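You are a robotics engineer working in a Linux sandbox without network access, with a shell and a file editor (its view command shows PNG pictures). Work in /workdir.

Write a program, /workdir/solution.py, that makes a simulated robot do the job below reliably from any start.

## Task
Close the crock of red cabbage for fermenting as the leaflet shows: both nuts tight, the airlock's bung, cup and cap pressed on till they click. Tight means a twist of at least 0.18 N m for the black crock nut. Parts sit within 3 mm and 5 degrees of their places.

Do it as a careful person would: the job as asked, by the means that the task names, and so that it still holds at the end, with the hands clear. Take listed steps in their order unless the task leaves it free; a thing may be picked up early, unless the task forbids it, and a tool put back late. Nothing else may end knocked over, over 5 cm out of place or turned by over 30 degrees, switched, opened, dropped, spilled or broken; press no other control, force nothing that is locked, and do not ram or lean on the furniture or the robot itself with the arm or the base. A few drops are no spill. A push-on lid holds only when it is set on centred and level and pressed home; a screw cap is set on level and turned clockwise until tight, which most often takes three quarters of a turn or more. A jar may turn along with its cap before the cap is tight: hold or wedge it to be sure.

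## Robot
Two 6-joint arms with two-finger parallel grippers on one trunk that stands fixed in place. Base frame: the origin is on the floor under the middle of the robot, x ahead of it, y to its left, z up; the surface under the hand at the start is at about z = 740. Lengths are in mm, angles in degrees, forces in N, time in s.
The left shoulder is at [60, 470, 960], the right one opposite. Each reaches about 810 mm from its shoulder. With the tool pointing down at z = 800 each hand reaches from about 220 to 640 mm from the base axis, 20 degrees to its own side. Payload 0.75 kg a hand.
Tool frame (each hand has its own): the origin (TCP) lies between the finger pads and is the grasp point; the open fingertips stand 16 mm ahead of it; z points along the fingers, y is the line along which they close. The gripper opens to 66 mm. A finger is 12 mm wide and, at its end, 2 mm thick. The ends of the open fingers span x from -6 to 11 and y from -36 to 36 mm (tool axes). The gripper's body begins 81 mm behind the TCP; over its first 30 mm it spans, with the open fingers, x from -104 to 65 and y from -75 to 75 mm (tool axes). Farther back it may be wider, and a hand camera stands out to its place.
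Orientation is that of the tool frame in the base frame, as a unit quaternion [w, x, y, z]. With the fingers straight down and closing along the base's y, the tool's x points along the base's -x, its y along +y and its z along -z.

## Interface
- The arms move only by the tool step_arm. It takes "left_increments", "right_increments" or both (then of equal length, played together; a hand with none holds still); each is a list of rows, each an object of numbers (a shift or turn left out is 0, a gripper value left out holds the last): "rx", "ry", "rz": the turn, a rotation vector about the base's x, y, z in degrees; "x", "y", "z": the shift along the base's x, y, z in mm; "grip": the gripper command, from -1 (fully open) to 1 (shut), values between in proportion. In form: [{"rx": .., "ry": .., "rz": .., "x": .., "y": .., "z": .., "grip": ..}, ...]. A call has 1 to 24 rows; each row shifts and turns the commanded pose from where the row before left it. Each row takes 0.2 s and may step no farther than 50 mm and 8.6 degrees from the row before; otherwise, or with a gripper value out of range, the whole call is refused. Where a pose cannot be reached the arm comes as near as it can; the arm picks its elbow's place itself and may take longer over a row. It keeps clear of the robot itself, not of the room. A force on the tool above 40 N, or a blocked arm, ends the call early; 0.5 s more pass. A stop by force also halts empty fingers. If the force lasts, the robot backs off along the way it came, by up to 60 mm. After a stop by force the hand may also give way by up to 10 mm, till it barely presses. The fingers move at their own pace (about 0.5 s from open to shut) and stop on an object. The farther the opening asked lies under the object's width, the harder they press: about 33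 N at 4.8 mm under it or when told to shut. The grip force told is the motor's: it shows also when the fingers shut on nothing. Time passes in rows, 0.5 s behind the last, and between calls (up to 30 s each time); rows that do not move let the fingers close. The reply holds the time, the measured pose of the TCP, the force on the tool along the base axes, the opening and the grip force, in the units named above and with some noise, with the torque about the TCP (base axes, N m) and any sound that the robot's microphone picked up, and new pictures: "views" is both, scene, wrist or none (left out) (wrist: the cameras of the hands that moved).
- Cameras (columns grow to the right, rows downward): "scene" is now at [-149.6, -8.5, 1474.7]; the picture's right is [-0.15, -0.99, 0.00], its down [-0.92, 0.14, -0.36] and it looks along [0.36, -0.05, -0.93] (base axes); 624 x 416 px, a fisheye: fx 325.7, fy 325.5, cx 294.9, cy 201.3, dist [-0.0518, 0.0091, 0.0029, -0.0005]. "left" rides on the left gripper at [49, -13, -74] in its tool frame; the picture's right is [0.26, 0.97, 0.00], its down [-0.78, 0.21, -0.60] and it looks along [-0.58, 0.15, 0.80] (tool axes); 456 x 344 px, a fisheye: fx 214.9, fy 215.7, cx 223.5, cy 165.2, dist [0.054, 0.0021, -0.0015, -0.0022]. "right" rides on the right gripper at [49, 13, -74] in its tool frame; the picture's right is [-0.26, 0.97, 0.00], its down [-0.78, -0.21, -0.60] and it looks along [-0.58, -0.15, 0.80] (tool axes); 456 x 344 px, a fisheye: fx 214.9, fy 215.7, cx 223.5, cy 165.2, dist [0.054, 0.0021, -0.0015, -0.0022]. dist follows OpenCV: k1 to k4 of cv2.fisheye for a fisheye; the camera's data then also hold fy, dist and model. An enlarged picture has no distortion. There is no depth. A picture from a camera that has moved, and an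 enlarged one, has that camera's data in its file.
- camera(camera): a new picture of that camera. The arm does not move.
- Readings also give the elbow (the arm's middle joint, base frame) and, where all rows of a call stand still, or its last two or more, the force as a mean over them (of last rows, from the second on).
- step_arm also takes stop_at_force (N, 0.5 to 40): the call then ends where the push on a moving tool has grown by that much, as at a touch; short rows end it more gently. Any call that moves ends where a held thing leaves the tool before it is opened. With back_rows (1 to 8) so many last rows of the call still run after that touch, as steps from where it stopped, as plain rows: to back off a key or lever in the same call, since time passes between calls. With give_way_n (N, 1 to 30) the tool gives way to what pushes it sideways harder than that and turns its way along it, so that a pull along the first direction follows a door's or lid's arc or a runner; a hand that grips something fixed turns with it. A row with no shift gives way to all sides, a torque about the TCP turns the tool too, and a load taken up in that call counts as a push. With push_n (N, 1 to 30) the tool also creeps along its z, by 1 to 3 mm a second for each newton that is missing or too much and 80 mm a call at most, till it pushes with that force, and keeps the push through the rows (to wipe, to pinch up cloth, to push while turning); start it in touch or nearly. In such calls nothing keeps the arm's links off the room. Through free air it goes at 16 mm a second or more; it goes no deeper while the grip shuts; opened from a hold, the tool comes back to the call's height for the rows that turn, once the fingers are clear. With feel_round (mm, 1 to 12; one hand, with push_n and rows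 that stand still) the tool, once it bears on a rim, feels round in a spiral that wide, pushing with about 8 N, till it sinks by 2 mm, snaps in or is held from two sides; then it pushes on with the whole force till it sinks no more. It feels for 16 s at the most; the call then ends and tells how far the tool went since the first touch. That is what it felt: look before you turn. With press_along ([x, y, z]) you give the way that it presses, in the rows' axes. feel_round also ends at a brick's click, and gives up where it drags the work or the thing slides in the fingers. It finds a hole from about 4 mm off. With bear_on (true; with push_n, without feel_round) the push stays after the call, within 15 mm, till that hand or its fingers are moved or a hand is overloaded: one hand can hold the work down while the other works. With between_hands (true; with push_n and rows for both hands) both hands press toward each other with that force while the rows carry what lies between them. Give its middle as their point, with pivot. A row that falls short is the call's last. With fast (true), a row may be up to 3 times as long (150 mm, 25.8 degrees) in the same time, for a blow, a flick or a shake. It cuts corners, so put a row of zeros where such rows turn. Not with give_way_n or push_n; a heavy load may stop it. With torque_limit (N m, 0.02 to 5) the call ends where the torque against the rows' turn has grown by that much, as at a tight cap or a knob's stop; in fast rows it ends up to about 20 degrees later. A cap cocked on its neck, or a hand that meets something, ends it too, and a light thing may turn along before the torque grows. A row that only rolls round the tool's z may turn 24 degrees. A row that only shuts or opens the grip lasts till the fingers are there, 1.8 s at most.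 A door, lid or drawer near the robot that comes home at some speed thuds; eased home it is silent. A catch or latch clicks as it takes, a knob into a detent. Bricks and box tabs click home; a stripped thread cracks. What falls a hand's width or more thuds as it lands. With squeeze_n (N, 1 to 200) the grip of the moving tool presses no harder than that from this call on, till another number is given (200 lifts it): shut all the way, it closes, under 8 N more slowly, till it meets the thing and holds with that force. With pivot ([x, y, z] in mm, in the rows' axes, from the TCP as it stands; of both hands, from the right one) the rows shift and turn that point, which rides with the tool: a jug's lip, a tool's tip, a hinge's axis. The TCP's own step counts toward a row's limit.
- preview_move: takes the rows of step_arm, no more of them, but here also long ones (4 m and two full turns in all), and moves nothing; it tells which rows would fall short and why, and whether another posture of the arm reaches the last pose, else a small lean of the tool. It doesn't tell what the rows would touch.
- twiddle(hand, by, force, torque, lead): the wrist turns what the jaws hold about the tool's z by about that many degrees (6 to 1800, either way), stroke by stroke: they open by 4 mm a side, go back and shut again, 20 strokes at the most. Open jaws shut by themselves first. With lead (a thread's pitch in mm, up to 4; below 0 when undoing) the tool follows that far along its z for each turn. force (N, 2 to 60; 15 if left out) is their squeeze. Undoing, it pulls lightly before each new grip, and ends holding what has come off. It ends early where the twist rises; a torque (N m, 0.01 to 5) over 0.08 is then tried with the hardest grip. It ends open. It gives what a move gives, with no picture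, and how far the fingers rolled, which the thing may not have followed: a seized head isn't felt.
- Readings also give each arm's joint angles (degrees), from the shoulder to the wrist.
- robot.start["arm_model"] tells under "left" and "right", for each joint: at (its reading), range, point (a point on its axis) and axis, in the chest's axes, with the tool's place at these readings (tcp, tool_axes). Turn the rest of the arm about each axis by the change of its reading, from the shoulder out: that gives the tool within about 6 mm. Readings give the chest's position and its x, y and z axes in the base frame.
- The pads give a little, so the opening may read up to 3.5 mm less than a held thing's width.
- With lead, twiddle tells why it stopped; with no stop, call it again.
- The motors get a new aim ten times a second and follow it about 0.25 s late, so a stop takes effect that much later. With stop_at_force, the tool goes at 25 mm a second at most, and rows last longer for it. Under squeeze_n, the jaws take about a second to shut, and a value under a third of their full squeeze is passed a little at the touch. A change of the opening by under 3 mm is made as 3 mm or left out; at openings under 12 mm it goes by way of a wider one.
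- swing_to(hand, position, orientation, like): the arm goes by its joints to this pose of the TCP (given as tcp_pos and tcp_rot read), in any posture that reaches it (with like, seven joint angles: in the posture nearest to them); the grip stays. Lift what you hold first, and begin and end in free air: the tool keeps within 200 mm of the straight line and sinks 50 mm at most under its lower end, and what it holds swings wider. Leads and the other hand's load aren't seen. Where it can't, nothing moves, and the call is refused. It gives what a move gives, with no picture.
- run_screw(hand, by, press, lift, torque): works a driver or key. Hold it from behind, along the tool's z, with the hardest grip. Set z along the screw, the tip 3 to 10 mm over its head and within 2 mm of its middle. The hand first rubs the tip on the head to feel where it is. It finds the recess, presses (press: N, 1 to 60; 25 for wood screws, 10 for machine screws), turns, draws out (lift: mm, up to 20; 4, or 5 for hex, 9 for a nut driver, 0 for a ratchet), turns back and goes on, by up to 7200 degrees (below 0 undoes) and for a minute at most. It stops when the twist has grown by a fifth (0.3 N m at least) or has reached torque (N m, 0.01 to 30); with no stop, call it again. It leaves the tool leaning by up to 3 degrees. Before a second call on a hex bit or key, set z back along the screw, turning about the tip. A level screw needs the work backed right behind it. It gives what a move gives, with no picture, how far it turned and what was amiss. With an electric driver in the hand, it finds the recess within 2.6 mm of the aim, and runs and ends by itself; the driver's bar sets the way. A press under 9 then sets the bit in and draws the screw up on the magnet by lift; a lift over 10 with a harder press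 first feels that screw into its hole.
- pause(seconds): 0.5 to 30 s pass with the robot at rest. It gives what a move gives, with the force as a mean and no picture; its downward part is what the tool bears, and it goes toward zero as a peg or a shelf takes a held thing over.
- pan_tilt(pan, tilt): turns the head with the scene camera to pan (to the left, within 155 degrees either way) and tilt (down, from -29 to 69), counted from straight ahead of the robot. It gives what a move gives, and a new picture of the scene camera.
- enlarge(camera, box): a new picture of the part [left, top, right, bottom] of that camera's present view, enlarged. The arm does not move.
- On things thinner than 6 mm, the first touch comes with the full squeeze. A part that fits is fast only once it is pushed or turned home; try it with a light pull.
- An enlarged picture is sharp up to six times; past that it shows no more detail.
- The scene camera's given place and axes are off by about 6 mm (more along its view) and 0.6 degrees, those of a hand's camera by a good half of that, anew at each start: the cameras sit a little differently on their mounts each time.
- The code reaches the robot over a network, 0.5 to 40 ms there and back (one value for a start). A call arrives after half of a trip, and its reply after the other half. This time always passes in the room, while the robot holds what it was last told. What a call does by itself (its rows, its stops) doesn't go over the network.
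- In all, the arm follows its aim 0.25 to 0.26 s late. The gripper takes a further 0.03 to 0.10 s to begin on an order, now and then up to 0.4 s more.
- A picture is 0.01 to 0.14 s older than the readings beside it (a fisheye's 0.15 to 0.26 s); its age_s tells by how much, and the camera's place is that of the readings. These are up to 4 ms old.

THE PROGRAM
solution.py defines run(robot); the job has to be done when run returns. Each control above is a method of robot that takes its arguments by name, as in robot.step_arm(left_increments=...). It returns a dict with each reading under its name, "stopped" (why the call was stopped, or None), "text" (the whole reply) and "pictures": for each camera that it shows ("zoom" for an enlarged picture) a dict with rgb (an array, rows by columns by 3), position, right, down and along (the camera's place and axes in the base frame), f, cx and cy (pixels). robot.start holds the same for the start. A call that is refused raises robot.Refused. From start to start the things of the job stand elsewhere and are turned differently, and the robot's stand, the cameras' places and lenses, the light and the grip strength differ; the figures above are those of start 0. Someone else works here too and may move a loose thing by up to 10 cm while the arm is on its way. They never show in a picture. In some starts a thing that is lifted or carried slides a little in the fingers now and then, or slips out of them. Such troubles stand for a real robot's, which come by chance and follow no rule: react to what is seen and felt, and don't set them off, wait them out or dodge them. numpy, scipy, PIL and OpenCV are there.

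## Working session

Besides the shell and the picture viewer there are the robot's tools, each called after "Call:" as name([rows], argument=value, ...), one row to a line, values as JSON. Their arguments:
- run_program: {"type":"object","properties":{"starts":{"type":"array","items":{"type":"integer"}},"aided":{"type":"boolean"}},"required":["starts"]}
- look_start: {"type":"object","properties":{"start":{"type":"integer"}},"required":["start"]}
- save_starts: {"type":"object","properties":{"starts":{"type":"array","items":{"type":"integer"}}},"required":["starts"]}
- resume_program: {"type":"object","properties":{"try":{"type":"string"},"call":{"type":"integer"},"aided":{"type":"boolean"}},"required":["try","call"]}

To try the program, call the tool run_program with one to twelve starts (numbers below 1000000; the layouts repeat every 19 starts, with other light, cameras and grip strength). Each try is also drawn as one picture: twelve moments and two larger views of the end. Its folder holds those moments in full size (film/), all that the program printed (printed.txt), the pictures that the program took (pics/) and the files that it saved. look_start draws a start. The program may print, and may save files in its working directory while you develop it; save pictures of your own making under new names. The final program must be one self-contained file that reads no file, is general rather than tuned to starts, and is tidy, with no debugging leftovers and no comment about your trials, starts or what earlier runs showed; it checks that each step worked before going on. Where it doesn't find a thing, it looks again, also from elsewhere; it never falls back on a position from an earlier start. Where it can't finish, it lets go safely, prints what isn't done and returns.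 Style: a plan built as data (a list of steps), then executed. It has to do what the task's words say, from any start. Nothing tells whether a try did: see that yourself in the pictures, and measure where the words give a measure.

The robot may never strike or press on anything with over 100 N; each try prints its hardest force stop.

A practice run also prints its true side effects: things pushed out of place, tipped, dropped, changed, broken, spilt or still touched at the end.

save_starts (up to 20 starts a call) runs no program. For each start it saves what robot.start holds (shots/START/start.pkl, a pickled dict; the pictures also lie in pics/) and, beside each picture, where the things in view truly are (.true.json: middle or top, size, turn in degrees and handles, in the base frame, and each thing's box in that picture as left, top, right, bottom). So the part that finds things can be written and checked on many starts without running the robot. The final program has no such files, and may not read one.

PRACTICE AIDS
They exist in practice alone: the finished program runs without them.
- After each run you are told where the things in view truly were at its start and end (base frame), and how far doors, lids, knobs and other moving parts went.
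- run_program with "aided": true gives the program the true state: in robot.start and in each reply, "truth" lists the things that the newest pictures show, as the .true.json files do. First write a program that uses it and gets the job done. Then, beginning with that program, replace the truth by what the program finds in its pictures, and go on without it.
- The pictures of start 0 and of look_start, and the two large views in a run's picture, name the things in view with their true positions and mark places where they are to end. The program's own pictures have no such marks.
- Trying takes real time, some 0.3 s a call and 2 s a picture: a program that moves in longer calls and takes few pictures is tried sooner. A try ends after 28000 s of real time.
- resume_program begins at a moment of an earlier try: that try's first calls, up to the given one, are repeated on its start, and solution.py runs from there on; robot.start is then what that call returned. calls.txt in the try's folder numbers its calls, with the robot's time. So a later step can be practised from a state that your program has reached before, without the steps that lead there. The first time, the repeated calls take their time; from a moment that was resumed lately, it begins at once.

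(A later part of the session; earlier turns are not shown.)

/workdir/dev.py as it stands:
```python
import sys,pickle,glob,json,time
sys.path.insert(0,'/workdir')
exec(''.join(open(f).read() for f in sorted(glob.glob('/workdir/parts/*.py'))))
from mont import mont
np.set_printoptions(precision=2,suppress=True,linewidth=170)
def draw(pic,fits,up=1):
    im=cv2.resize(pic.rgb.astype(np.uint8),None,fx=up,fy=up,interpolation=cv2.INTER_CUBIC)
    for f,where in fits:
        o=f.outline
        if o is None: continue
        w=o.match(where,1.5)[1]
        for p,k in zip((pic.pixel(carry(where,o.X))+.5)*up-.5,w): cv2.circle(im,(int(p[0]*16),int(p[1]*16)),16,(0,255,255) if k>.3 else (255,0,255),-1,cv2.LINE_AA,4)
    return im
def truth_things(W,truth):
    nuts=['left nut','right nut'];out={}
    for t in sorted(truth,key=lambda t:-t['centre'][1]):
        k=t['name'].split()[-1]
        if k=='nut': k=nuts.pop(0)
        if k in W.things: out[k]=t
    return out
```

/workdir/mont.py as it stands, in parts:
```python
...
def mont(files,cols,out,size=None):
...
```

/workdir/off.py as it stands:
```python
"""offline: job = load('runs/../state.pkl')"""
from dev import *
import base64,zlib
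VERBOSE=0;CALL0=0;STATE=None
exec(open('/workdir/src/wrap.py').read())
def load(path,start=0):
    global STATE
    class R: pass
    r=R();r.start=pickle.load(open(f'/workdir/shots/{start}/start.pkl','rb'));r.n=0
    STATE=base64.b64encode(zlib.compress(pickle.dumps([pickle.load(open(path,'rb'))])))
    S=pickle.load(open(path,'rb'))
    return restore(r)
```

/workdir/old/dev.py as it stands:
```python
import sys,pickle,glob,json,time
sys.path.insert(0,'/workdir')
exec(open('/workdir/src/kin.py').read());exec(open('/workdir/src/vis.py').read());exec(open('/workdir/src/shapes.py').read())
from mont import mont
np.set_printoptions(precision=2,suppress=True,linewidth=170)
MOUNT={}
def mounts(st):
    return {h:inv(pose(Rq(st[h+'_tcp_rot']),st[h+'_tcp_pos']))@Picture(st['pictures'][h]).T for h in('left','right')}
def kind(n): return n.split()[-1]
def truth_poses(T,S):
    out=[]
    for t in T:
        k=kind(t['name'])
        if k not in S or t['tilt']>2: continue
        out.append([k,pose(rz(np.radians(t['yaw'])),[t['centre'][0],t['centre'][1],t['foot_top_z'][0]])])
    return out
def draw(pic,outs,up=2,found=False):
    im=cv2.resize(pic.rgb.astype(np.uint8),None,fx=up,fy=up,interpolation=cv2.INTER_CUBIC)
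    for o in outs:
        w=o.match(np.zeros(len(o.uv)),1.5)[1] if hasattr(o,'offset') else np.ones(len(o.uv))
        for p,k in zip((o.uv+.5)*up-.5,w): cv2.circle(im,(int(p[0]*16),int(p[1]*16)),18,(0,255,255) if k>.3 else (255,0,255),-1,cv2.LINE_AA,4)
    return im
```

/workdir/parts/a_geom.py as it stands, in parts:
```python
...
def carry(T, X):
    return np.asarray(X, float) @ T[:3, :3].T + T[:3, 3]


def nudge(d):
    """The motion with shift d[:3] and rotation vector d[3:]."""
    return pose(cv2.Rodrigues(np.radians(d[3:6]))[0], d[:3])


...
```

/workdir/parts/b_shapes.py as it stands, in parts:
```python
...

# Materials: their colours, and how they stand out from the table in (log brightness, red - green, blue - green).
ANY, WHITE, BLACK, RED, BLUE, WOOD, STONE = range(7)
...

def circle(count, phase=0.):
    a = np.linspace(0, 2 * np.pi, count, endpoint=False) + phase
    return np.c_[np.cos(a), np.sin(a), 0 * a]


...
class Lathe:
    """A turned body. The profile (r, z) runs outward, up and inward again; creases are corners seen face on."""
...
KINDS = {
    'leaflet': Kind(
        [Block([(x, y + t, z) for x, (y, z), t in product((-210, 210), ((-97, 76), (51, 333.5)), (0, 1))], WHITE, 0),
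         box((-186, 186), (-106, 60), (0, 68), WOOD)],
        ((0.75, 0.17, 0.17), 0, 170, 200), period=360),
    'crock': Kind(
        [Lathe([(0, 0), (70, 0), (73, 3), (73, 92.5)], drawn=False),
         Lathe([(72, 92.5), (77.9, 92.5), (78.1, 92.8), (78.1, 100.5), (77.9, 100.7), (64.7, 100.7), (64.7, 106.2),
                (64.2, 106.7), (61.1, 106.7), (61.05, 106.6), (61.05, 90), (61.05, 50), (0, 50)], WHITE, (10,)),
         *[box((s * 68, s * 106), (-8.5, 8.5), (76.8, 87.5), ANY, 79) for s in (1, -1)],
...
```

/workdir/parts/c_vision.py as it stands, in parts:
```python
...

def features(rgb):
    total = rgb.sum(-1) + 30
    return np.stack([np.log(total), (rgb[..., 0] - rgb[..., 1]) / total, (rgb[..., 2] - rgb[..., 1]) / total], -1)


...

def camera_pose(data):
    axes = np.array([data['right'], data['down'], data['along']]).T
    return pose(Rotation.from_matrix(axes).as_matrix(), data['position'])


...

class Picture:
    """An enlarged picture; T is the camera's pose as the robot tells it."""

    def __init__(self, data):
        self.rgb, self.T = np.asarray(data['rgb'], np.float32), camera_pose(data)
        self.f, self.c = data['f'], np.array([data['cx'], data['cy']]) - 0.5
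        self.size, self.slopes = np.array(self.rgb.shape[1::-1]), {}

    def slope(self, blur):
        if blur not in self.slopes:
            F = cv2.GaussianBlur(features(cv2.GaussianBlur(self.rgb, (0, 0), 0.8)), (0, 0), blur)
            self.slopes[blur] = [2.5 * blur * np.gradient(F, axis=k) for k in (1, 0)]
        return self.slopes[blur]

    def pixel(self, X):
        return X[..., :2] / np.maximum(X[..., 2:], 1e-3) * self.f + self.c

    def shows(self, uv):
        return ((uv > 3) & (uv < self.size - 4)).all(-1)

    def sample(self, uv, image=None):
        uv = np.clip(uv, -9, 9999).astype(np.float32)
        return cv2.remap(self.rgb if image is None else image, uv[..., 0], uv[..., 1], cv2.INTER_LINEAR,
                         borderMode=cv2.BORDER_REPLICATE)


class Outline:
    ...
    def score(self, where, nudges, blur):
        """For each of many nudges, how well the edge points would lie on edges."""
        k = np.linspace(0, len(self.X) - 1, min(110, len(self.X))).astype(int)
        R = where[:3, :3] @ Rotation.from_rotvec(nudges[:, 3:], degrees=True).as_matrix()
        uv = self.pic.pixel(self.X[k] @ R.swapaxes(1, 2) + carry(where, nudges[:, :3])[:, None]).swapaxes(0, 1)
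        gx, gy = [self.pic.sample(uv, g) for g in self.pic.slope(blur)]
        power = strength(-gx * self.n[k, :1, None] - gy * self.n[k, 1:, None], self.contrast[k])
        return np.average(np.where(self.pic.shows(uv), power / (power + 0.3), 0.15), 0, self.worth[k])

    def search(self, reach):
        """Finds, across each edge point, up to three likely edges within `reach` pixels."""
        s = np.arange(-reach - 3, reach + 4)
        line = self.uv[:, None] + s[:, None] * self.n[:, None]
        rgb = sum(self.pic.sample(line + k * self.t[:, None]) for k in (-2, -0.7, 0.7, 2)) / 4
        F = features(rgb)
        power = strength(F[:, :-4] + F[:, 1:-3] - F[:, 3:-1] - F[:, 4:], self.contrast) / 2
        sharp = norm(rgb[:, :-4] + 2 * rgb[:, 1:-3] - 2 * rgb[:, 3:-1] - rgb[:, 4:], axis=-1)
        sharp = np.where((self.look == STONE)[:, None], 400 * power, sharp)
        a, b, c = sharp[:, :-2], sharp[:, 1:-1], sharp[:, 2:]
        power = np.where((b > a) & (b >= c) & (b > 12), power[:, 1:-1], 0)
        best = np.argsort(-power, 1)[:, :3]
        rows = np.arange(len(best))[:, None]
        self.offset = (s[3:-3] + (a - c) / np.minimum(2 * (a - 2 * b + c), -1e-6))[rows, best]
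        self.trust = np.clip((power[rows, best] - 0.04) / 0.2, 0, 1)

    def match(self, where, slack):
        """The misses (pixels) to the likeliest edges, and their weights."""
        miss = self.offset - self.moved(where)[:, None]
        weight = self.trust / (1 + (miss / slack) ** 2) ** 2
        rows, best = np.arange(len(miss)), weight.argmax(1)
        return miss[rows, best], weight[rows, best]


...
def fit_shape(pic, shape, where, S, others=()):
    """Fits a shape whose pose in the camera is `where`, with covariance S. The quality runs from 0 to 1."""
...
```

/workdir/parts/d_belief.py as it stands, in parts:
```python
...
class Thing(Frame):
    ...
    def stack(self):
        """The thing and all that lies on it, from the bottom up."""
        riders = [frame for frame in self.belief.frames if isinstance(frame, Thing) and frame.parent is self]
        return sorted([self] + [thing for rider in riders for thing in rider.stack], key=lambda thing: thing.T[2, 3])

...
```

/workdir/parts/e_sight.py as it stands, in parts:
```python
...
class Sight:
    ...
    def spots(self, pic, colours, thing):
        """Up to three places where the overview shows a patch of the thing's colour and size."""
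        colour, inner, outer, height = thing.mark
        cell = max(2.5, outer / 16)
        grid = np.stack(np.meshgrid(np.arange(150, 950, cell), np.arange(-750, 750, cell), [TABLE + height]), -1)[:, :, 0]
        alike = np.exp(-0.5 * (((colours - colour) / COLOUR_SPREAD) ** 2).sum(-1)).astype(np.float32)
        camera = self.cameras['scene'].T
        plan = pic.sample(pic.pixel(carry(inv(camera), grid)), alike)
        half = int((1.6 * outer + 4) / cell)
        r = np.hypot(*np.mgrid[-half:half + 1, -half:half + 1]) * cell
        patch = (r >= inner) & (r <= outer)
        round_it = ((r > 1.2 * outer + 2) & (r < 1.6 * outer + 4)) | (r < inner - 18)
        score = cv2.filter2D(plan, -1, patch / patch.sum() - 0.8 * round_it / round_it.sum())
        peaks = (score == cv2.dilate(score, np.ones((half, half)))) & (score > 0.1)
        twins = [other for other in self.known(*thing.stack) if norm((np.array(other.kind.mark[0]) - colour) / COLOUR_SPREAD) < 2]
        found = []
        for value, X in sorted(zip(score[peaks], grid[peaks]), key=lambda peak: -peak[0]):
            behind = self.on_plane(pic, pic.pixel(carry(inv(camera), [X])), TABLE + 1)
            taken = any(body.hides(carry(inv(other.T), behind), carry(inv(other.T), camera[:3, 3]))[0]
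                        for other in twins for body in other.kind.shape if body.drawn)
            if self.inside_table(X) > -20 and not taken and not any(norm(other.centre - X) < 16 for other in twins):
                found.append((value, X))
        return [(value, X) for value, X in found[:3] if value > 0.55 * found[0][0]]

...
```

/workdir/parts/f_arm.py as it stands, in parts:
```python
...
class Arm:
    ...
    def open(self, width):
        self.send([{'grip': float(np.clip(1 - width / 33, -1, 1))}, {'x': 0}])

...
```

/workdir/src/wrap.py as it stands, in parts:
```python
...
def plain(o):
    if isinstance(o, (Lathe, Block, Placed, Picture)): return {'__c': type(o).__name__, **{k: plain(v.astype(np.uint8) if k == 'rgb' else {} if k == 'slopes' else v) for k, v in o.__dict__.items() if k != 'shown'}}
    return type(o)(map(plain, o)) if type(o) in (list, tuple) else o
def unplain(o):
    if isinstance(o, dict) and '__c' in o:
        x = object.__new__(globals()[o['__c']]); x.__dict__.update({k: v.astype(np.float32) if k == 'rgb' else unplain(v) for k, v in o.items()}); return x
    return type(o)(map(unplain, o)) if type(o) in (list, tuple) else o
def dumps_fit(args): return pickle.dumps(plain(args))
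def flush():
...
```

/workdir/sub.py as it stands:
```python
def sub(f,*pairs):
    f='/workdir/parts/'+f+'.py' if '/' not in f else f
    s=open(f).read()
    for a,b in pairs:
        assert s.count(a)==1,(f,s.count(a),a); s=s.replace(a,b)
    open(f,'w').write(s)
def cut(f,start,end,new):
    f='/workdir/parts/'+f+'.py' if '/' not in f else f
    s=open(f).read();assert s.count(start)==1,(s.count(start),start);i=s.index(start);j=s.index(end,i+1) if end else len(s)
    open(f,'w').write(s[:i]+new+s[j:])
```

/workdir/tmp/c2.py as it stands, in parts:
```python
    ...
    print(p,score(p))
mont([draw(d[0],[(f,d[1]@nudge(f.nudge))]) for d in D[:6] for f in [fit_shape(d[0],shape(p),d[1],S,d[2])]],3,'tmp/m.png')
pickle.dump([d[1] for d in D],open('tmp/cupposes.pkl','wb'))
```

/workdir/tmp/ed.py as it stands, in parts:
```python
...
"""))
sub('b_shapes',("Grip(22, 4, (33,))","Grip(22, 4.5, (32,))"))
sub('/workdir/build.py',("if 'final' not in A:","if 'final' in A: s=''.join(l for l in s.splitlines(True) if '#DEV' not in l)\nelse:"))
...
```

Call:
resume_program(try="035_start7", call=1414, aided=true)

```text
start 7: the program ran to its end; ended at 1645 s after 37 calls; force stops 0; side effects: none; picture: runs/036_start7/film.png
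truly, at the start (base frame, mm): red cabbage crock middle [525.0, 20.0, 806.0], turned -90.0 degrees; cabbage press middle [376.0, 275.0, 761.0], turned -85.0 degrees; crock weight middle [380.0, 93.0, 752.0], turned -82.0 degrees; crock gasket middle [547.0, 261.0, 744.0], turned 90.0 degrees; crock lid middle [542.0, -216.0, 754.0], turned 1.0 degrees; airlock float middle [408.0, -61.0, 759.0], turned 178.0 degrees; black crock nut middle [293.0, 174.0, 749.0], turned -82.0 degrees; black crock nut middle [403.0, 159.0, 749.0], turned 155.0 degrees; airlock bung middle [374.0, 12.0, 752.0], turned 138.0 degrees; airlock cup middle [383.0, -134.0, 776.0], turned -90.0 degrees; airlock cap middle [342.0, -241.0, 750.0], turned -128.0 degrees; airlock holder middle [383.0, -134.0, 750.0], turned -90.0 degrees; fermenting crock leaflet middle [746.0, 16.0, 943.0], turned -92.0 degrees
truly, at the end (base frame, mm): red cabbage crock middle [525.0, 20.0, 806.0], turned -87.0 degrees; cabbage press middle [527.0, 18.0, 816.0], turned -147.0 degrees; crock weight middle [528.0, 17.0, 812.0], turned -28.0 degrees; crock gasket middle [525.0, 19.0, 844.0], turned 24.0 degrees; crock lid middle [525.0, 20.0, 863.0], turned 92.0 degrees; airlock float middle [408.0, -61.0, 759.0], turned 178.0 degrees; black crock nut middle [521.0, 115.0, 868.0], turned -120.0 degrees; black crock nut middle [529.0, -75.0, 868.0], turned -17.0 degrees; airlock bung middle [525.0, 20.0, 877.0], turned 112.0 degrees; airlock cup middle [383.0, -134.0, 776.0], turned -90.0 degrees; airlock cap middle [342.0, -241.0, 750.0], turned -128.0 degrees; fermenting crock leaflet middle [746.0, 16.0, 943.0], turned -92.0 degrees; airlock holder middle [383.0, -134.0, 750.0], turned -90.0 degrees
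truly, parts that move: light switch rocker turns from -7 (shut) to 7 (open) degrees: 7 at the start, 7 to 7 on the way, 7 at the end
[-0.13 -0.15  2.17 -2.73  3.78 -0.01]
start 1417 [([524.0, 21.0, 878.0], 5, [865.0, 892.0])] [0.0, -0.4, -5.3] []
touch 1428 [([524.0, 21.0, 878.0], 3, [865.0, 891.0])] [-0.9, -0.3, 9.1] []
[ 0.31  0.14  1.73 -0.11 -0.2   0.05]
press 1430 [([525.0, 20.0, 877.0], 0, [865.0, 889.0])] [-6.1, 5.4, 7.5] []
[ 0.31  0.13  1.63 -0.08 -0.21 -0.05]
press 1432 [([525.0, 20.0, 877.0], 0, [865.0, 889.0])] [1.3, -1.1, 11.5] []
[ 0.41  0.23  1.53 -0.08 -0.21 -0.05]
press 1434 [([525.0, 20.0, 877.0], 0, [865.0, 889.0])] [5.9, -4.7, 16.5] []
[ 0.4   0.24  1.42 -0.   -0.22  0.13]
press 1436 [([525.0, 20.0, 877.0], 0, [865.0, 889.0])] [1.0, -0.6, 19.7] []
[-0.62  1.12  0.82  0.31 -0.   -0.08]
press 1438 [([525.0, 20.0, 877.0], 0, [865.0, 889.0])] [-6.3, 5.1, 18.8] []
[-0.31  1.13  0.61  0.23 -0.09  0.04]
press 1440 [([525.0, 20.0, 877.0], 0, [865.0, 889.0])] [5.7, -3.4, 28.6] []
[-0.31  1.13  0.52  0.14 -0.08 -0.14]
press 1442 [([525.0, 20.0, 877.0], 0, [865.0, 889.0])] [5.4, -4.7, 30.8] []
[-0.1   1.14  0.43 -0.01 -0.13 -0.15]
press 1444 [([525.0, 20.0, 877.0], 0, [865.0, 889.0])] [5.2, -4.7, 34.8] []
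[ 0.2   1.24  0.63 -0.01 -0.13 -0.15]
press 1446 [([525.0, 20.0, 877.0], 0, [865.0, 889.0])] [3.8, -2.8, 39.5] []
[-0.11  1.44  0.91  0.1  -0.02  0.1 ]
press 1448 [([525.0, 20.0, 877.0], 0, [865.0, 889.0])] [-10.8, 11.5, 30.1] []
after 1451 [([525.0, 20.0, 877.0], 0, [865.0, 889.0])] [-0.3, -0.1, -5.6] []
CPU 2 s
```

```bash
cd /workdir; cat > tmp/g1.py <<'E'
exec(open('off.py').read())
def grain(rgb):
    L=np.log(cv2.GaussianBlur(rgb,(0,0),1).sum(-1)+30)
    e=np.sqrt(np.maximum(cv2.cornerMinEigenVal(L,7),0))
    return e
ims=[]
for f in ['9/pics/160','9/pics/161','7/pics/181','7/pics/226','4/pics/200','6/pics/202']:
    g=sorted(glob.glob('runs/035_start%s_zoom.png'%f))
    if not g: print('no',f); continue
    rgb=np.float32(cv2.imread(g[0])[...,::-1]); e=grain(rgb)
    print(f,np.percentile(e,[10,50,70,80,90,97]).round(4)*100)
    ims.append(np.uint8(np.clip(e/0.05,0,1)*255)[...,None].repeat(3,-1))
mont(ims,3,'tmp/m.png')
E
./py tmp/g1.py
```

```text
no 9/pics/160
no 9/pics/161
no 7/pics/181
no 7/pics/226
no 4/pics/200
6/pics/202 [ 0.38  0.9   2.97  6.32  9.46 13.65]
```

View /workdir/tmp/m.png

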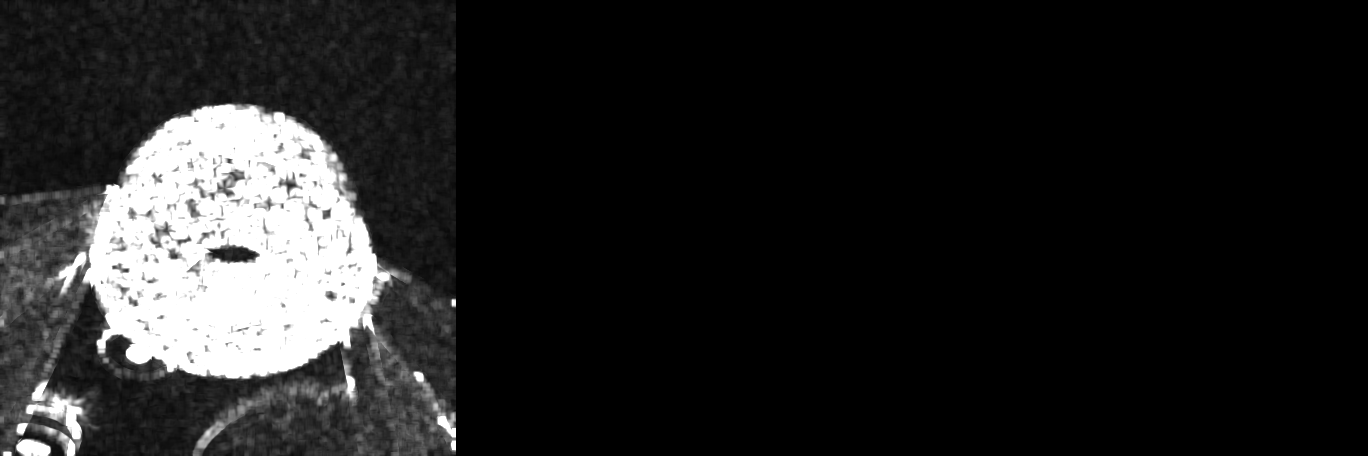

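```bash
cd /workdir; cat > tmp/e.py <<'E'
from sub import *
cut('b_shapes',"# Materials:","def circle","""# Materials: their colours and speckle, and how they stand out from the table in their features.
ANY, WHITE, BLACK, RED, BLUE, WOOD, BRINE, STONE = range(8)
COLOURS = np.array([[85, 105, 65, 0], [225, 212, 185, 0], [32, 30, 28, 0], [190, 50, 22, 0], [45, 95, 150, 0],
                    [195, 145, 75, 0], [80, 52, 32, 0], [110, 100, 85, 1]])
ON_GREEN = np.array([[0, 0, 0, 0], [1.2, 0, 2, 0], [-1.3, 0, 0, 0], [0, 2.5, 0, 0], [0, -1.8, 2.2, 0],
                     [0.25, 4, -1.5, 0], [0, 4, 0, 0], [0, 3, 3, 0.3]])


""")
sub('b_shapes',("""        [Lathe([(0, 0), (70, 0), (73, 3), (73, 92.5)], drawn=False),
""","""        [Lathe([(0, 0), (70, 0), (73, 3), (73, 92.5)], BRINE, drawn=False),
         Lathe([(61.05, 90), (61.05, 50), (0, 50)], BRINE, drawn=False),
"""),("(61.05, 106.6), (61.05, 90), (61.05, 50), (0, 50)], WHITE, (10,))","(61.05, 106.6), (61.05, 90), (61.05, 89)], WHITE, (10,))"))
cut('c_vision',"def features","def camera_pose",'''def features(pixels):
    """Log brightness, red - green, blue - green, and speckle."""
    red, green, blue, speckle = np.moveaxis(pixels, -1, 0)
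    total = red + green + blue + 30
    return np.stack([np.log(total), (red - green) / total, (blue - green) / total, speckle], -1)


def speckle_of(rgb):
    corners = cv2.cornerMinEigenVal(np.log(cv2.GaussianBlur(rgb, (0, 0), 1).sum(-1) + 30), 7)
    speckle = np.clip((np.sqrt(np.abs(corners)) - 0.012) / 0.028, 0, 1)
    return cv2.GaussianBlur(cv2.erode(cv2.dilate(speckle, np.ones((5, 5))), np.ones((9, 9))), (0, 0), 1)


def contrasts():
    """The weights for a change of features that tell each material from each other one behind it."""
    gap = features(COLOURS)[:, None] - features(COLOURS)
    weights = gap / np.square([0.7, 0.06, 0.06, 0.4])
    weights /= (weights * gap).sum(-1, keepdims=True) + 1e-9
    weights[:, ANY], weights[ANY] = ON_GREEN, 0
    return weights


CONTRAST = contrasts()


def strength(change, contrast):
    """How much a change of features, from outside to inside, looks like the edge. With no contrast, any does."""
    signed = np.maximum((change * contrast[:, None]).sum(-1), 0)
    return np.where(contrast.any(1)[:, None], signed, norm(change * [0.9, 2.5, 2.5, 0], axis=-1))


''')
sub('c_vision',("""        self.size, self.slopes = np.array(self.rgb.shape[1::-1]), {}
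""","""        self.pixels = np.dstack([self.rgb, speckle_of(self.rgb)])
        self.size, self.slopes = np.array(self.rgb.shape[1::-1]), {}
"""),("features(cv2.GaussianBlur(self.rgb, (0, 0), 0.8))","features(cv2.GaussianBlur(self.pixels, (0, 0), 0.8))"),
("""    def sample(self, uv, image=None):
        uv = np.clip(uv, -9, 9999).astype(np.float32)
        return cv2.remap(self.rgb if image is None else image, uv[..., 0], uv[..., 1], cv2.INTER_LINEAR,
                         borderMode=cv2.BORDER_REPLICATE)

""",""),
("class Picture:","""def sample(image, uv):
    uv = np.clip(uv, -9, 9999).astype(np.float32)
    return cv2.remap(image, uv[..., 0], uv[..., 1], cv2.INTER_LINEAR, borderMode=cv2.BORDER_REPLICATE)


class Picture:"""),
("self.pic.sample(uv, g) for g","sample(g, uv) for g"),
("""        rgb = sum(self.pic.sample(line + k * self.t[:, None]) for k in (-2, -0.7, 0.7, 2)) / 4
        F = features(rgb)
""","""        pixels = sum(sample(self.pic.pixels, line + k * self.t[:, None]) for k in (-2, -0.7, 0.7, 2)) / 4
        F, rgb = features(pixels), pixels[..., :3]
"""))
sub('e_sight',("pic.sample(pic.pixel(carry(inv(camera), grid)), alike)","sample(alike, pic.pixel(carry(inv(camera), grid)))"))
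sub('src/wrap.py',("if k != 'shown'}}","if k not in ('shown', 'pixels')}}"),("for k, v in o.items()}); return x","""for k, v in o.items()})
        if o['__c'] == 'Picture': x.pixels = np.dstack([x.rgb, speckle_of(x.rgb)])
        return x"""))
E
./py tmp/e.py; cat > tmp/g2.py <<'E'
exec(open('off.py').read())
def remap(shape):
    out=[]
    for b in shape:
        if getattr(b,'look',0)==6: b.look=7
        if isinstance(b,Placed): remap([b.body])
    if len(shape)>=6 and isinstance(shape[0],Lathe) and shape[0].v[1,0]==70: return KINDS['crock'].shape+shape[6:]
    return shape
def loadfail(f):
    pic,shape,where,S,more,others,q=unplain(pickle.loads(np.load(f)['x'].tobytes()))
    return pic,remap(shape),where,S,more,[(remap(s),w) for s,w in others],q
if __name__=='__main__':
  ims=[]
  for f in sorted(glob.glob('runs/035_start%s/fail_*%s.npz'%(sys.argv[1],sys.argv[2])))[:int(sys.argv[3]):int(sys.argv[4])]:
    pic,shape,where,S,more,others,q=loadfail(f)
    fs=[fit_shape(pic,shape,where,S+k*k*more,others) for k in (0,1,3)]
    print(f[9:-4],'d%.0f'%norm(where[:3,3]),'was %.2f'%q,' '.join('%.2f(%.1f,%.1f)'%(x.quality,norm(x.nudge[:3]),norm(x.nudge[3:5])) for x in fs))
    b=max(fs,key=lambda x:x.quality);ims.append(draw(pic,[(b,where@nudge(b.nudge))]))
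  mont(ims[::max(1,len(ims)//6)][:6],3,'tmp/m.png')
E
./py tmp/g2.py 7 weig 20 1; ./py tmp/g2.py 9 weig 24 2
```

```text
start7/fail_0180_weig d903 was 0.41 0.52(4.4,0.4) 0.56(5.4,2.0) 0.55(7.1,2.4)
start7/fail_0181_weig d119 was 0.36 0.52(0.2,0.6) 0.53(0.2,0.7) 0.53(0.2,0.8)
start7/fail_0186_weig d925 was 0.39 0.55(8.3,0.3) 0.56(6.5,2.9) 0.56(6.9,5.5)
start7/fail_0187_weig d119 was 0.37 0.53(0.4,0.8) 0.54(0.4,1.0) 0.54(0.4,1.0)
start7/fail_0194_weig d934 was 0.23 0.53(6.0,0.4) 0.62(2.0,3.9) 0.62(1.8,4.7)
start7/fail_0195_weig d119 was 0.29 0.46(0.3,0.9) 0.48(0.3,1.3) 0.49(0.3,1.3)
start7/fail_0214_weig d960 was 0.41 0.19(2.7,0.3) 0.29(5.1,1.6) 0.38(8.0,6.7)
start7/fail_0215_weig d119 was 0.22 0.41(0.6,0.7) 0.39(1.3,1.3) 0.41(0.5,0.7)
start7/fail_0220_weig d136 was 0.24 0.33(6.3,1.0) 0.32(4.9,1.0) 0.33(4.9,1.0)
start7/fail_0222_weig d177 was 0.32 0.38(6.2,1.3) 0.38(6.5,1.6) 0.39(6.7,1.9)
start7/fail_0226_weig d959 was 0.42 0.46(3.6,0.7) 0.46(3.2,1.4) 0.43(3.7,2.0)
start9/fail_0161_weig d107 was 0.38 0.28(1.7,1.2) 0.40(2.0,9.3) 0.39(1.8,11.3)
start9/fail_0166_weig d107 was 0.22 0.34(1.9,1.0) 0.39(1.8,8.1) 0.43(2.1,11.4)
start9/fail_0175_weig d107 was 0.20 0.29(2.2,0.9) 0.41(1.8,8.0) 0.45(2.2,10.5)
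start9/fail_0200_weig d107 was 0.18 0.28(2.3,1.6) 0.34(2.3,6.9) 0.39(2.0,7.2)
start9/fail_0210_weig d107 was 0.24 0.20(3.9,4.3) 0.35(3.5,6.4) 0.42(3.5,10.9)
start9/fail_0221_weig d107 was 0.20 0.23(3.7,2.8) 0.28(3.2,5.5) 0.50(3.1,13.1)
start9/fail_0241_weig d107 was 0.26 0.15(6.6,0.2) 0.36(3.5,3.4) 0.40(3.3,9.2)
start9/fail_0246_weig d107 was 0.31 0.23(4.1,2.0) 0.26(4.1,4.2) 0.36(3.4,11.3)
start9/fail_0261_weig d905 was 0.32 0.18(2.0,0.2) 0.49(13.8,9.0) 0.42(9.0,8.8)
start9/fail_0285_weig d922 was 0.41 0.11(2.7,0.1) 0.39(11.4,6.5) 0.25(6.1,23.4)
start9/fail_0292_weig d107 was 0.34 0.17(5.5,2.8) 0.31(3.5,5.5) 0.50(3.2,13.4)
start9/fail_0307_weig d905 was 0.29 0.12(2.9,0.1) 0.46(14.2,7.9) 0.29(8.8,11.1)
```

View /workdir/tmp/m.png

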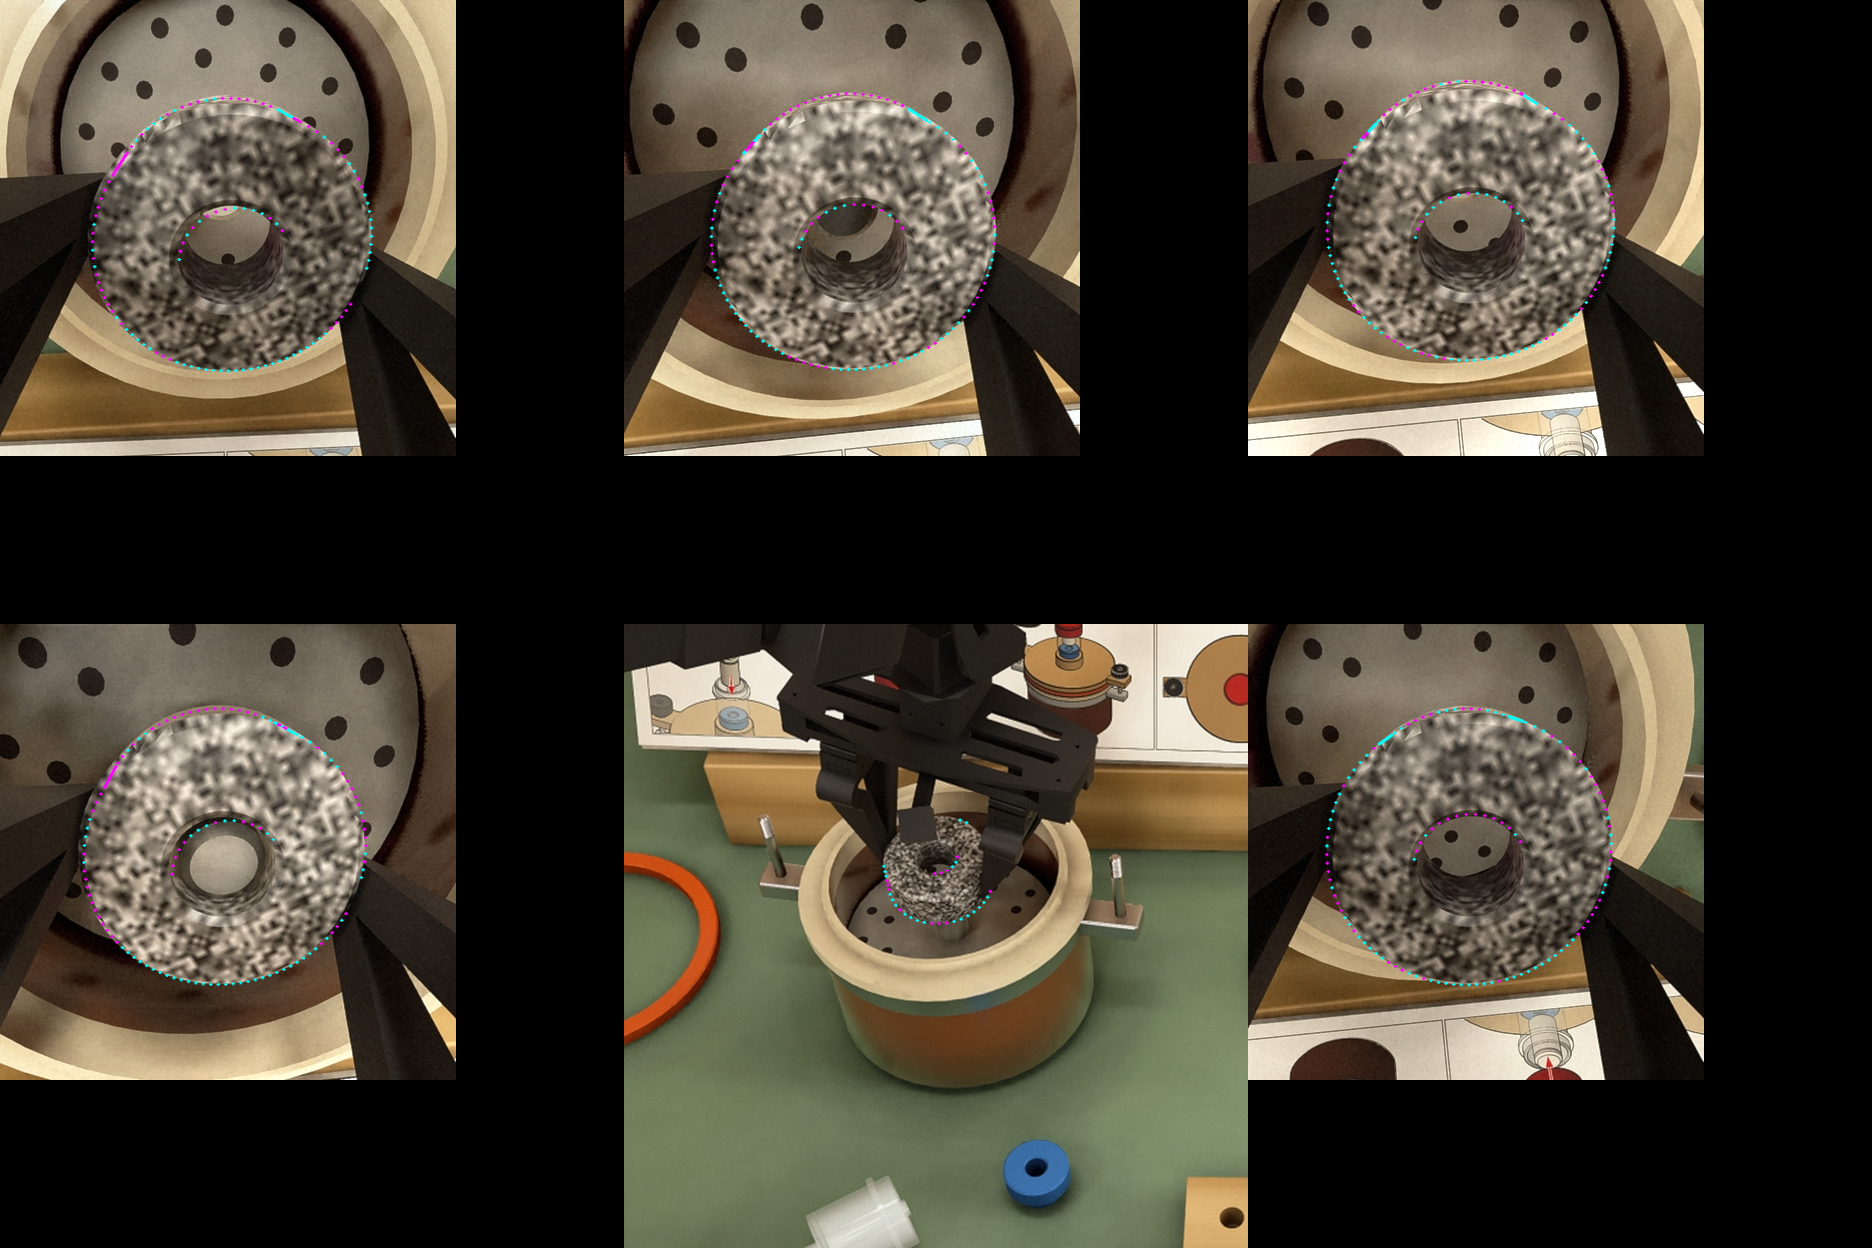

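```bash
cd /workdir; cat > tmp/e.py <<'E'
from sub import *
sub('c_vision',("weight = self.trust / (1 + (miss / slack) ** 2) ** 2","weight = self.trust / (1 + (miss / slack / np.where(self.look == STONE, 2, 1)[:, None]) ** 2) ** 2"))
sub('tmp/g2.py',("3,'tmp/m.png')","3,'tmp/m.png',440)"))
E
./py tmp/e.py;./py tmp/g2.py 7 weig 20 1; ./py tmp/g2.py 9 weig 24 3;  ./py tmp/g2.py 6 lid 12 1; ./py tmp/g2.py 7 lid 30 2; ./py tmp/g2.py 6 croc 8 1;
```

```text
start7/fail_0180_weig d903 was 0.41 0.66(6.8,0.7) 0.66(9.5,2.9) 0.68(10.9,3.7)
start7/fail_0181_weig d119 was 0.36 0.73(0.2,0.8) 0.73(0.2,0.9) 0.72(0.2,0.9)
start7/fail_0186_weig d925 was 0.39 0.73(11.8,0.5) 0.76(8.9,3.5) 0.73(11.2,3.7)
start7/fail_0187_weig d119 was 0.37 0.73(0.4,1.0) 0.73(0.4,1.2) 0.73(0.4,1.2)
start7/fail_0194_weig d934 was 0.23 0.70(7.6,0.6) 0.76(4.8,4.2) 0.76(4.4,5.0)
start7/fail_0195_weig d119 was 0.29 0.67(0.4,1.1) 0.69(0.4,1.4) 0.68(0.4,1.5)
start7/fail_0214_weig d960 was 0.41 0.44(5.6,0.4) 0.50(6.4,3.2) 0.42(11.4,8.7)
start7/fail_0215_weig d119 was 0.22 0.55(1.2,1.1) 0.56(1.5,1.4) 0.55(0.8,0.4)
start7/fail_0220_weig d136 was 0.24 0.48(6.3,1.3) 0.47(5.2,1.0) 0.47(5.1,1.1)
start7/fail_0222_weig d177 was 0.32 0.51(6.5,1.4) 0.51(6.6,1.4) 0.52(6.7,1.6)
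start7/fail_0226_weig d959 was 0.42 0.61(3.1,1.0) 0.61(3.4,1.2) 0.59(4.2,2.6)
start9/fail_0161_weig d107 was 0.38 0.43(1.9,3.1) 0.54(1.9,10.7) 0.56(1.8,11.2)
start9/fail_0174_weig d905 was 0.36 0.56(22.5,0.7) 0.60(12.0,8.9) 0.57(11.4,8.2)
start9/fail_0200_weig d107 was 0.18 0.43(2.3,2.2) 0.50(2.4,6.8) 0.54(2.0,7.0)
start9/fail_0220_weig d905 was 0.33 0.28(1.9,0.6) 0.61(14.6,9.4) 0.56(10.5,19.0)
start9/fail_0241_weig d107 was 0.26 0.21(6.0,0.9) 0.46(3.5,3.4) 0.52(3.3,9.1)
start9/fail_0251_weig d107 was 0.23 0.29(5.4,1.9) 0.55(3.5,8.9) 0.57(3.5,9.1)
start9/fail_0285_weig d922 was 0.41 0.19(5.1,0.2) 0.54(13.1,7.0) 0.34(8.6,22.2)
start9/fail_0297_weig d107 was 0.25 0.29(5.6,1.8) 0.45(4.4,4.7) 0.68(3.4,12.8)
start6/fail_0391_lid d844 was 0.29 0.17(1.7,0.1) 0.14(0.4,1.5) 0.10(18.2,17.1)
start6/fail_0408_lid d848 was 0.23 0.13(3.7,0.6) 0.18(2.1,2.4) 0.13(16.9,12.7)
start6/fail_0466_lid d845 was 0.28 0.18(1.4,0.2) 0.17(0.9,1.1) 0.19(14.4,12.7)
start6/fail_0483_lid d846 was 0.28 0.16(1.3,0.1) 0.17(0.5,1.3) 0.18(18.7,18.8)
start6/fail_0556_lid d848 was 0.28 0.19(0.6,0.2) 0.18(0.1,0.6) 0.12(11.6,16.1)
start7/fail_0311_lid d96 was 0.19 0.41(1.2,0.5) 0.21(9.6,18.6) 0.43(1.3,0.7)
start7/fail_0328_lid d96 was 0.39 0.15(0.8,0.5) 0.39(1.0,3.6) 0.13(3.3,19.2)
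start7/fail_0350_lid d96 was 0.31 0.16(0.7,0.4) 0.34(0.8,3.7) 0.04(12.3,19.3)
start7/fail_0370_lid d96 was 0.28 0.16(0.8,0.4) 0.36(1.1,3.3) 0.40(0.9,3.5)
start7/fail_0397_lid d95 was 0.39 0.20(1.5,0.7) 0.40(2.3,3.1) 0.28(5.8,14.9)
start7/fail_0410_lid d95 was 0.35 0.16(1.7,0.4) 0.32(2.3,3.2) 0.18(2.8,13.5)
start7/fail_0430_lid d95 was 0.24 0.21(4.2,0.3) 0.40(4.0,5.5) 0.09(4.0,13.5)
start7/fail_0439_lid d94 was 0.08 0.17(3.9,0.3) 0.14(1.4,10.1) 0.09(3.7,11.5)
start7/fail_0475_lid d91 was 0.08 0.00(0.0,0.0) 0.22(3.6,3.7) 0.27(8.9,9.6)
start7/fail_0496_lid d899 was 0.35 0.54(1.7,0.1) 0.54(2.2,0.2) 0.53(2.5,0.2)
start7/fail_0536_lid d94 was 0.32 0.35(2.6,0.9) 0.33(2.6,1.0) 0.06(11.1,21.6)
start6/fail_0391_croc d975 was 0.37 0.43(1.1,0.0) 0.43(1.5,0.1) 0.46(1.4,0.2)
start6/fail_0408_croc d975 was 0.36 0.41(1.4,0.0) 0.43(4.7,0.2) 0.45(6.1,0.7)
start6/fail_0466_croc d975 was 0.36 0.42(0.7,0.1) 0.43(0.7,0.1) 0.42(0.9,0.2)
start6/fail_0483_croc d975 was 0.37 0.43(0.9,0.0) 0.42(0.6,0.0) 0.44(1.8,0.6)
start6/fail_0539_croc d975 was 0.36 0.43(0.5,0.0) 0.42(0.6,0.0) 0.42(0.8,0.1)
start6/fail_0556_croc d975 was 0.37 0.43(1.3,0.0) 0.43(1.2,0.1) 0.43(1.7,0.2)
start6/fail_0617_croc d975 was 0.37 0.42(0.7,0.1) 0.41(0.4,0.1) 0.41(0.3,0.1)
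```

View /workdir/tmp/m.png

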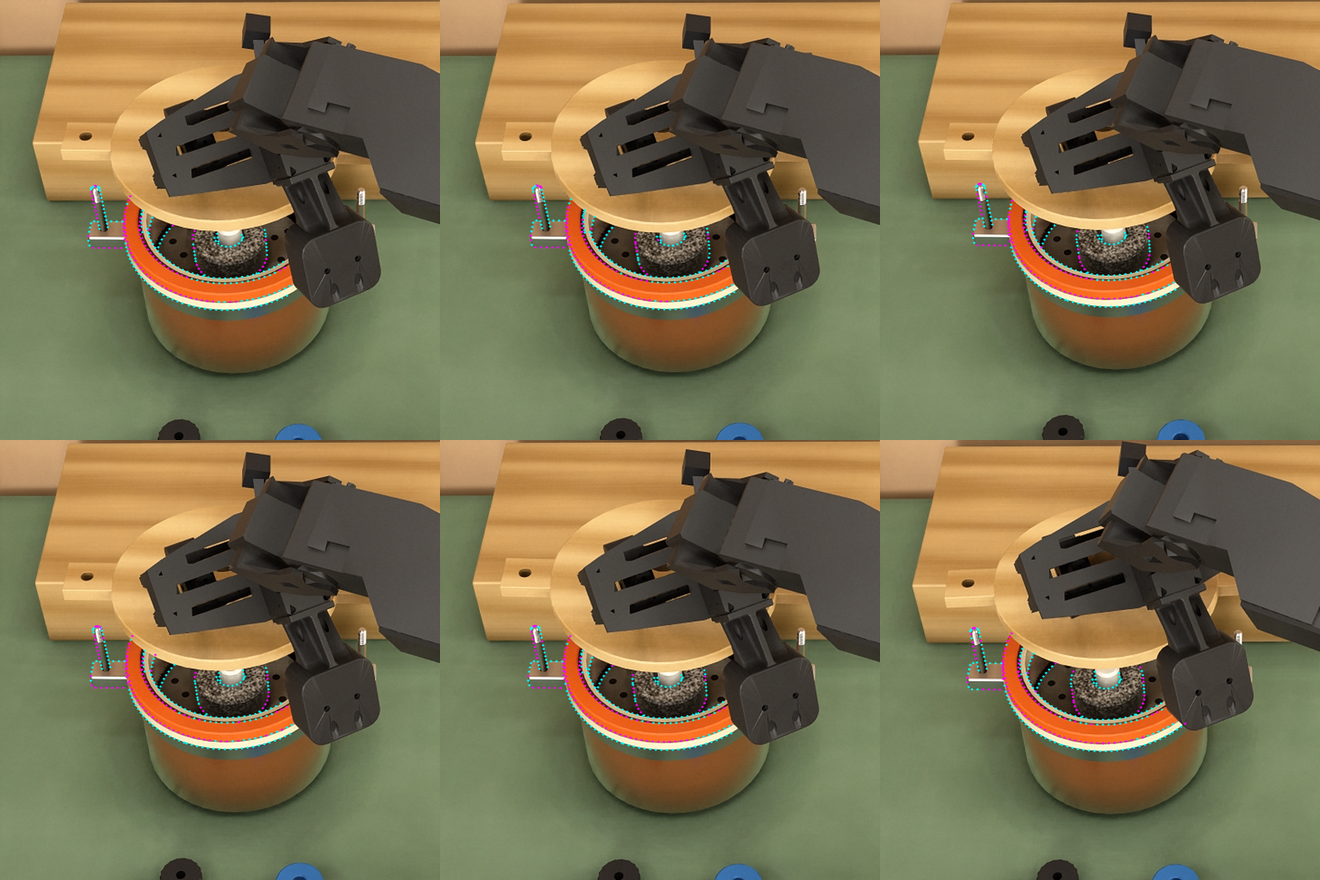

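```bash
cd /workdir; sed -n 316,322p runs/035_start7/calls.txt | cut -c1-150; ls runs/035_start7/pics | grep png | sort -n | sed -n 80,92p | tr '\n' ' '; du -sh runs/035_start7 runs/035_start7/pics; cat runs/035_start7/pics/$(ls runs/035_start7/pics | grep json | sort -n | sed -n 86p) | head -c 600
```

```text
316 334.0 s enlarge
317 334.3 s enlarge
318 334.8 s enlarge
319 336.7 s step_arm
320 336.8 s enlarge
321 337.0 s enlarge
322 337.4 s enlarge
225_zoom.png 243_zoom.png 244_zoom.png 245_zoom.png 246_zoom.png 250_zoom.png 252_zoom.png 257_zoom.png 258_zoom.png 259_zoom.png 260_zoom.png 261_zoom.png 262_zoom.png 202M	runs/035_start7
{"position": [457.6, 60.3, 959.1], "right": [0.4776, 0.8768, -0.0564], "down": [0.4947, -0.2154, 0.8419], "along": [0.726, -0.43, -0.5366], "f": 701.2, "cx": 194.8, "cy": 614.7, "age_s": 0.233}
```

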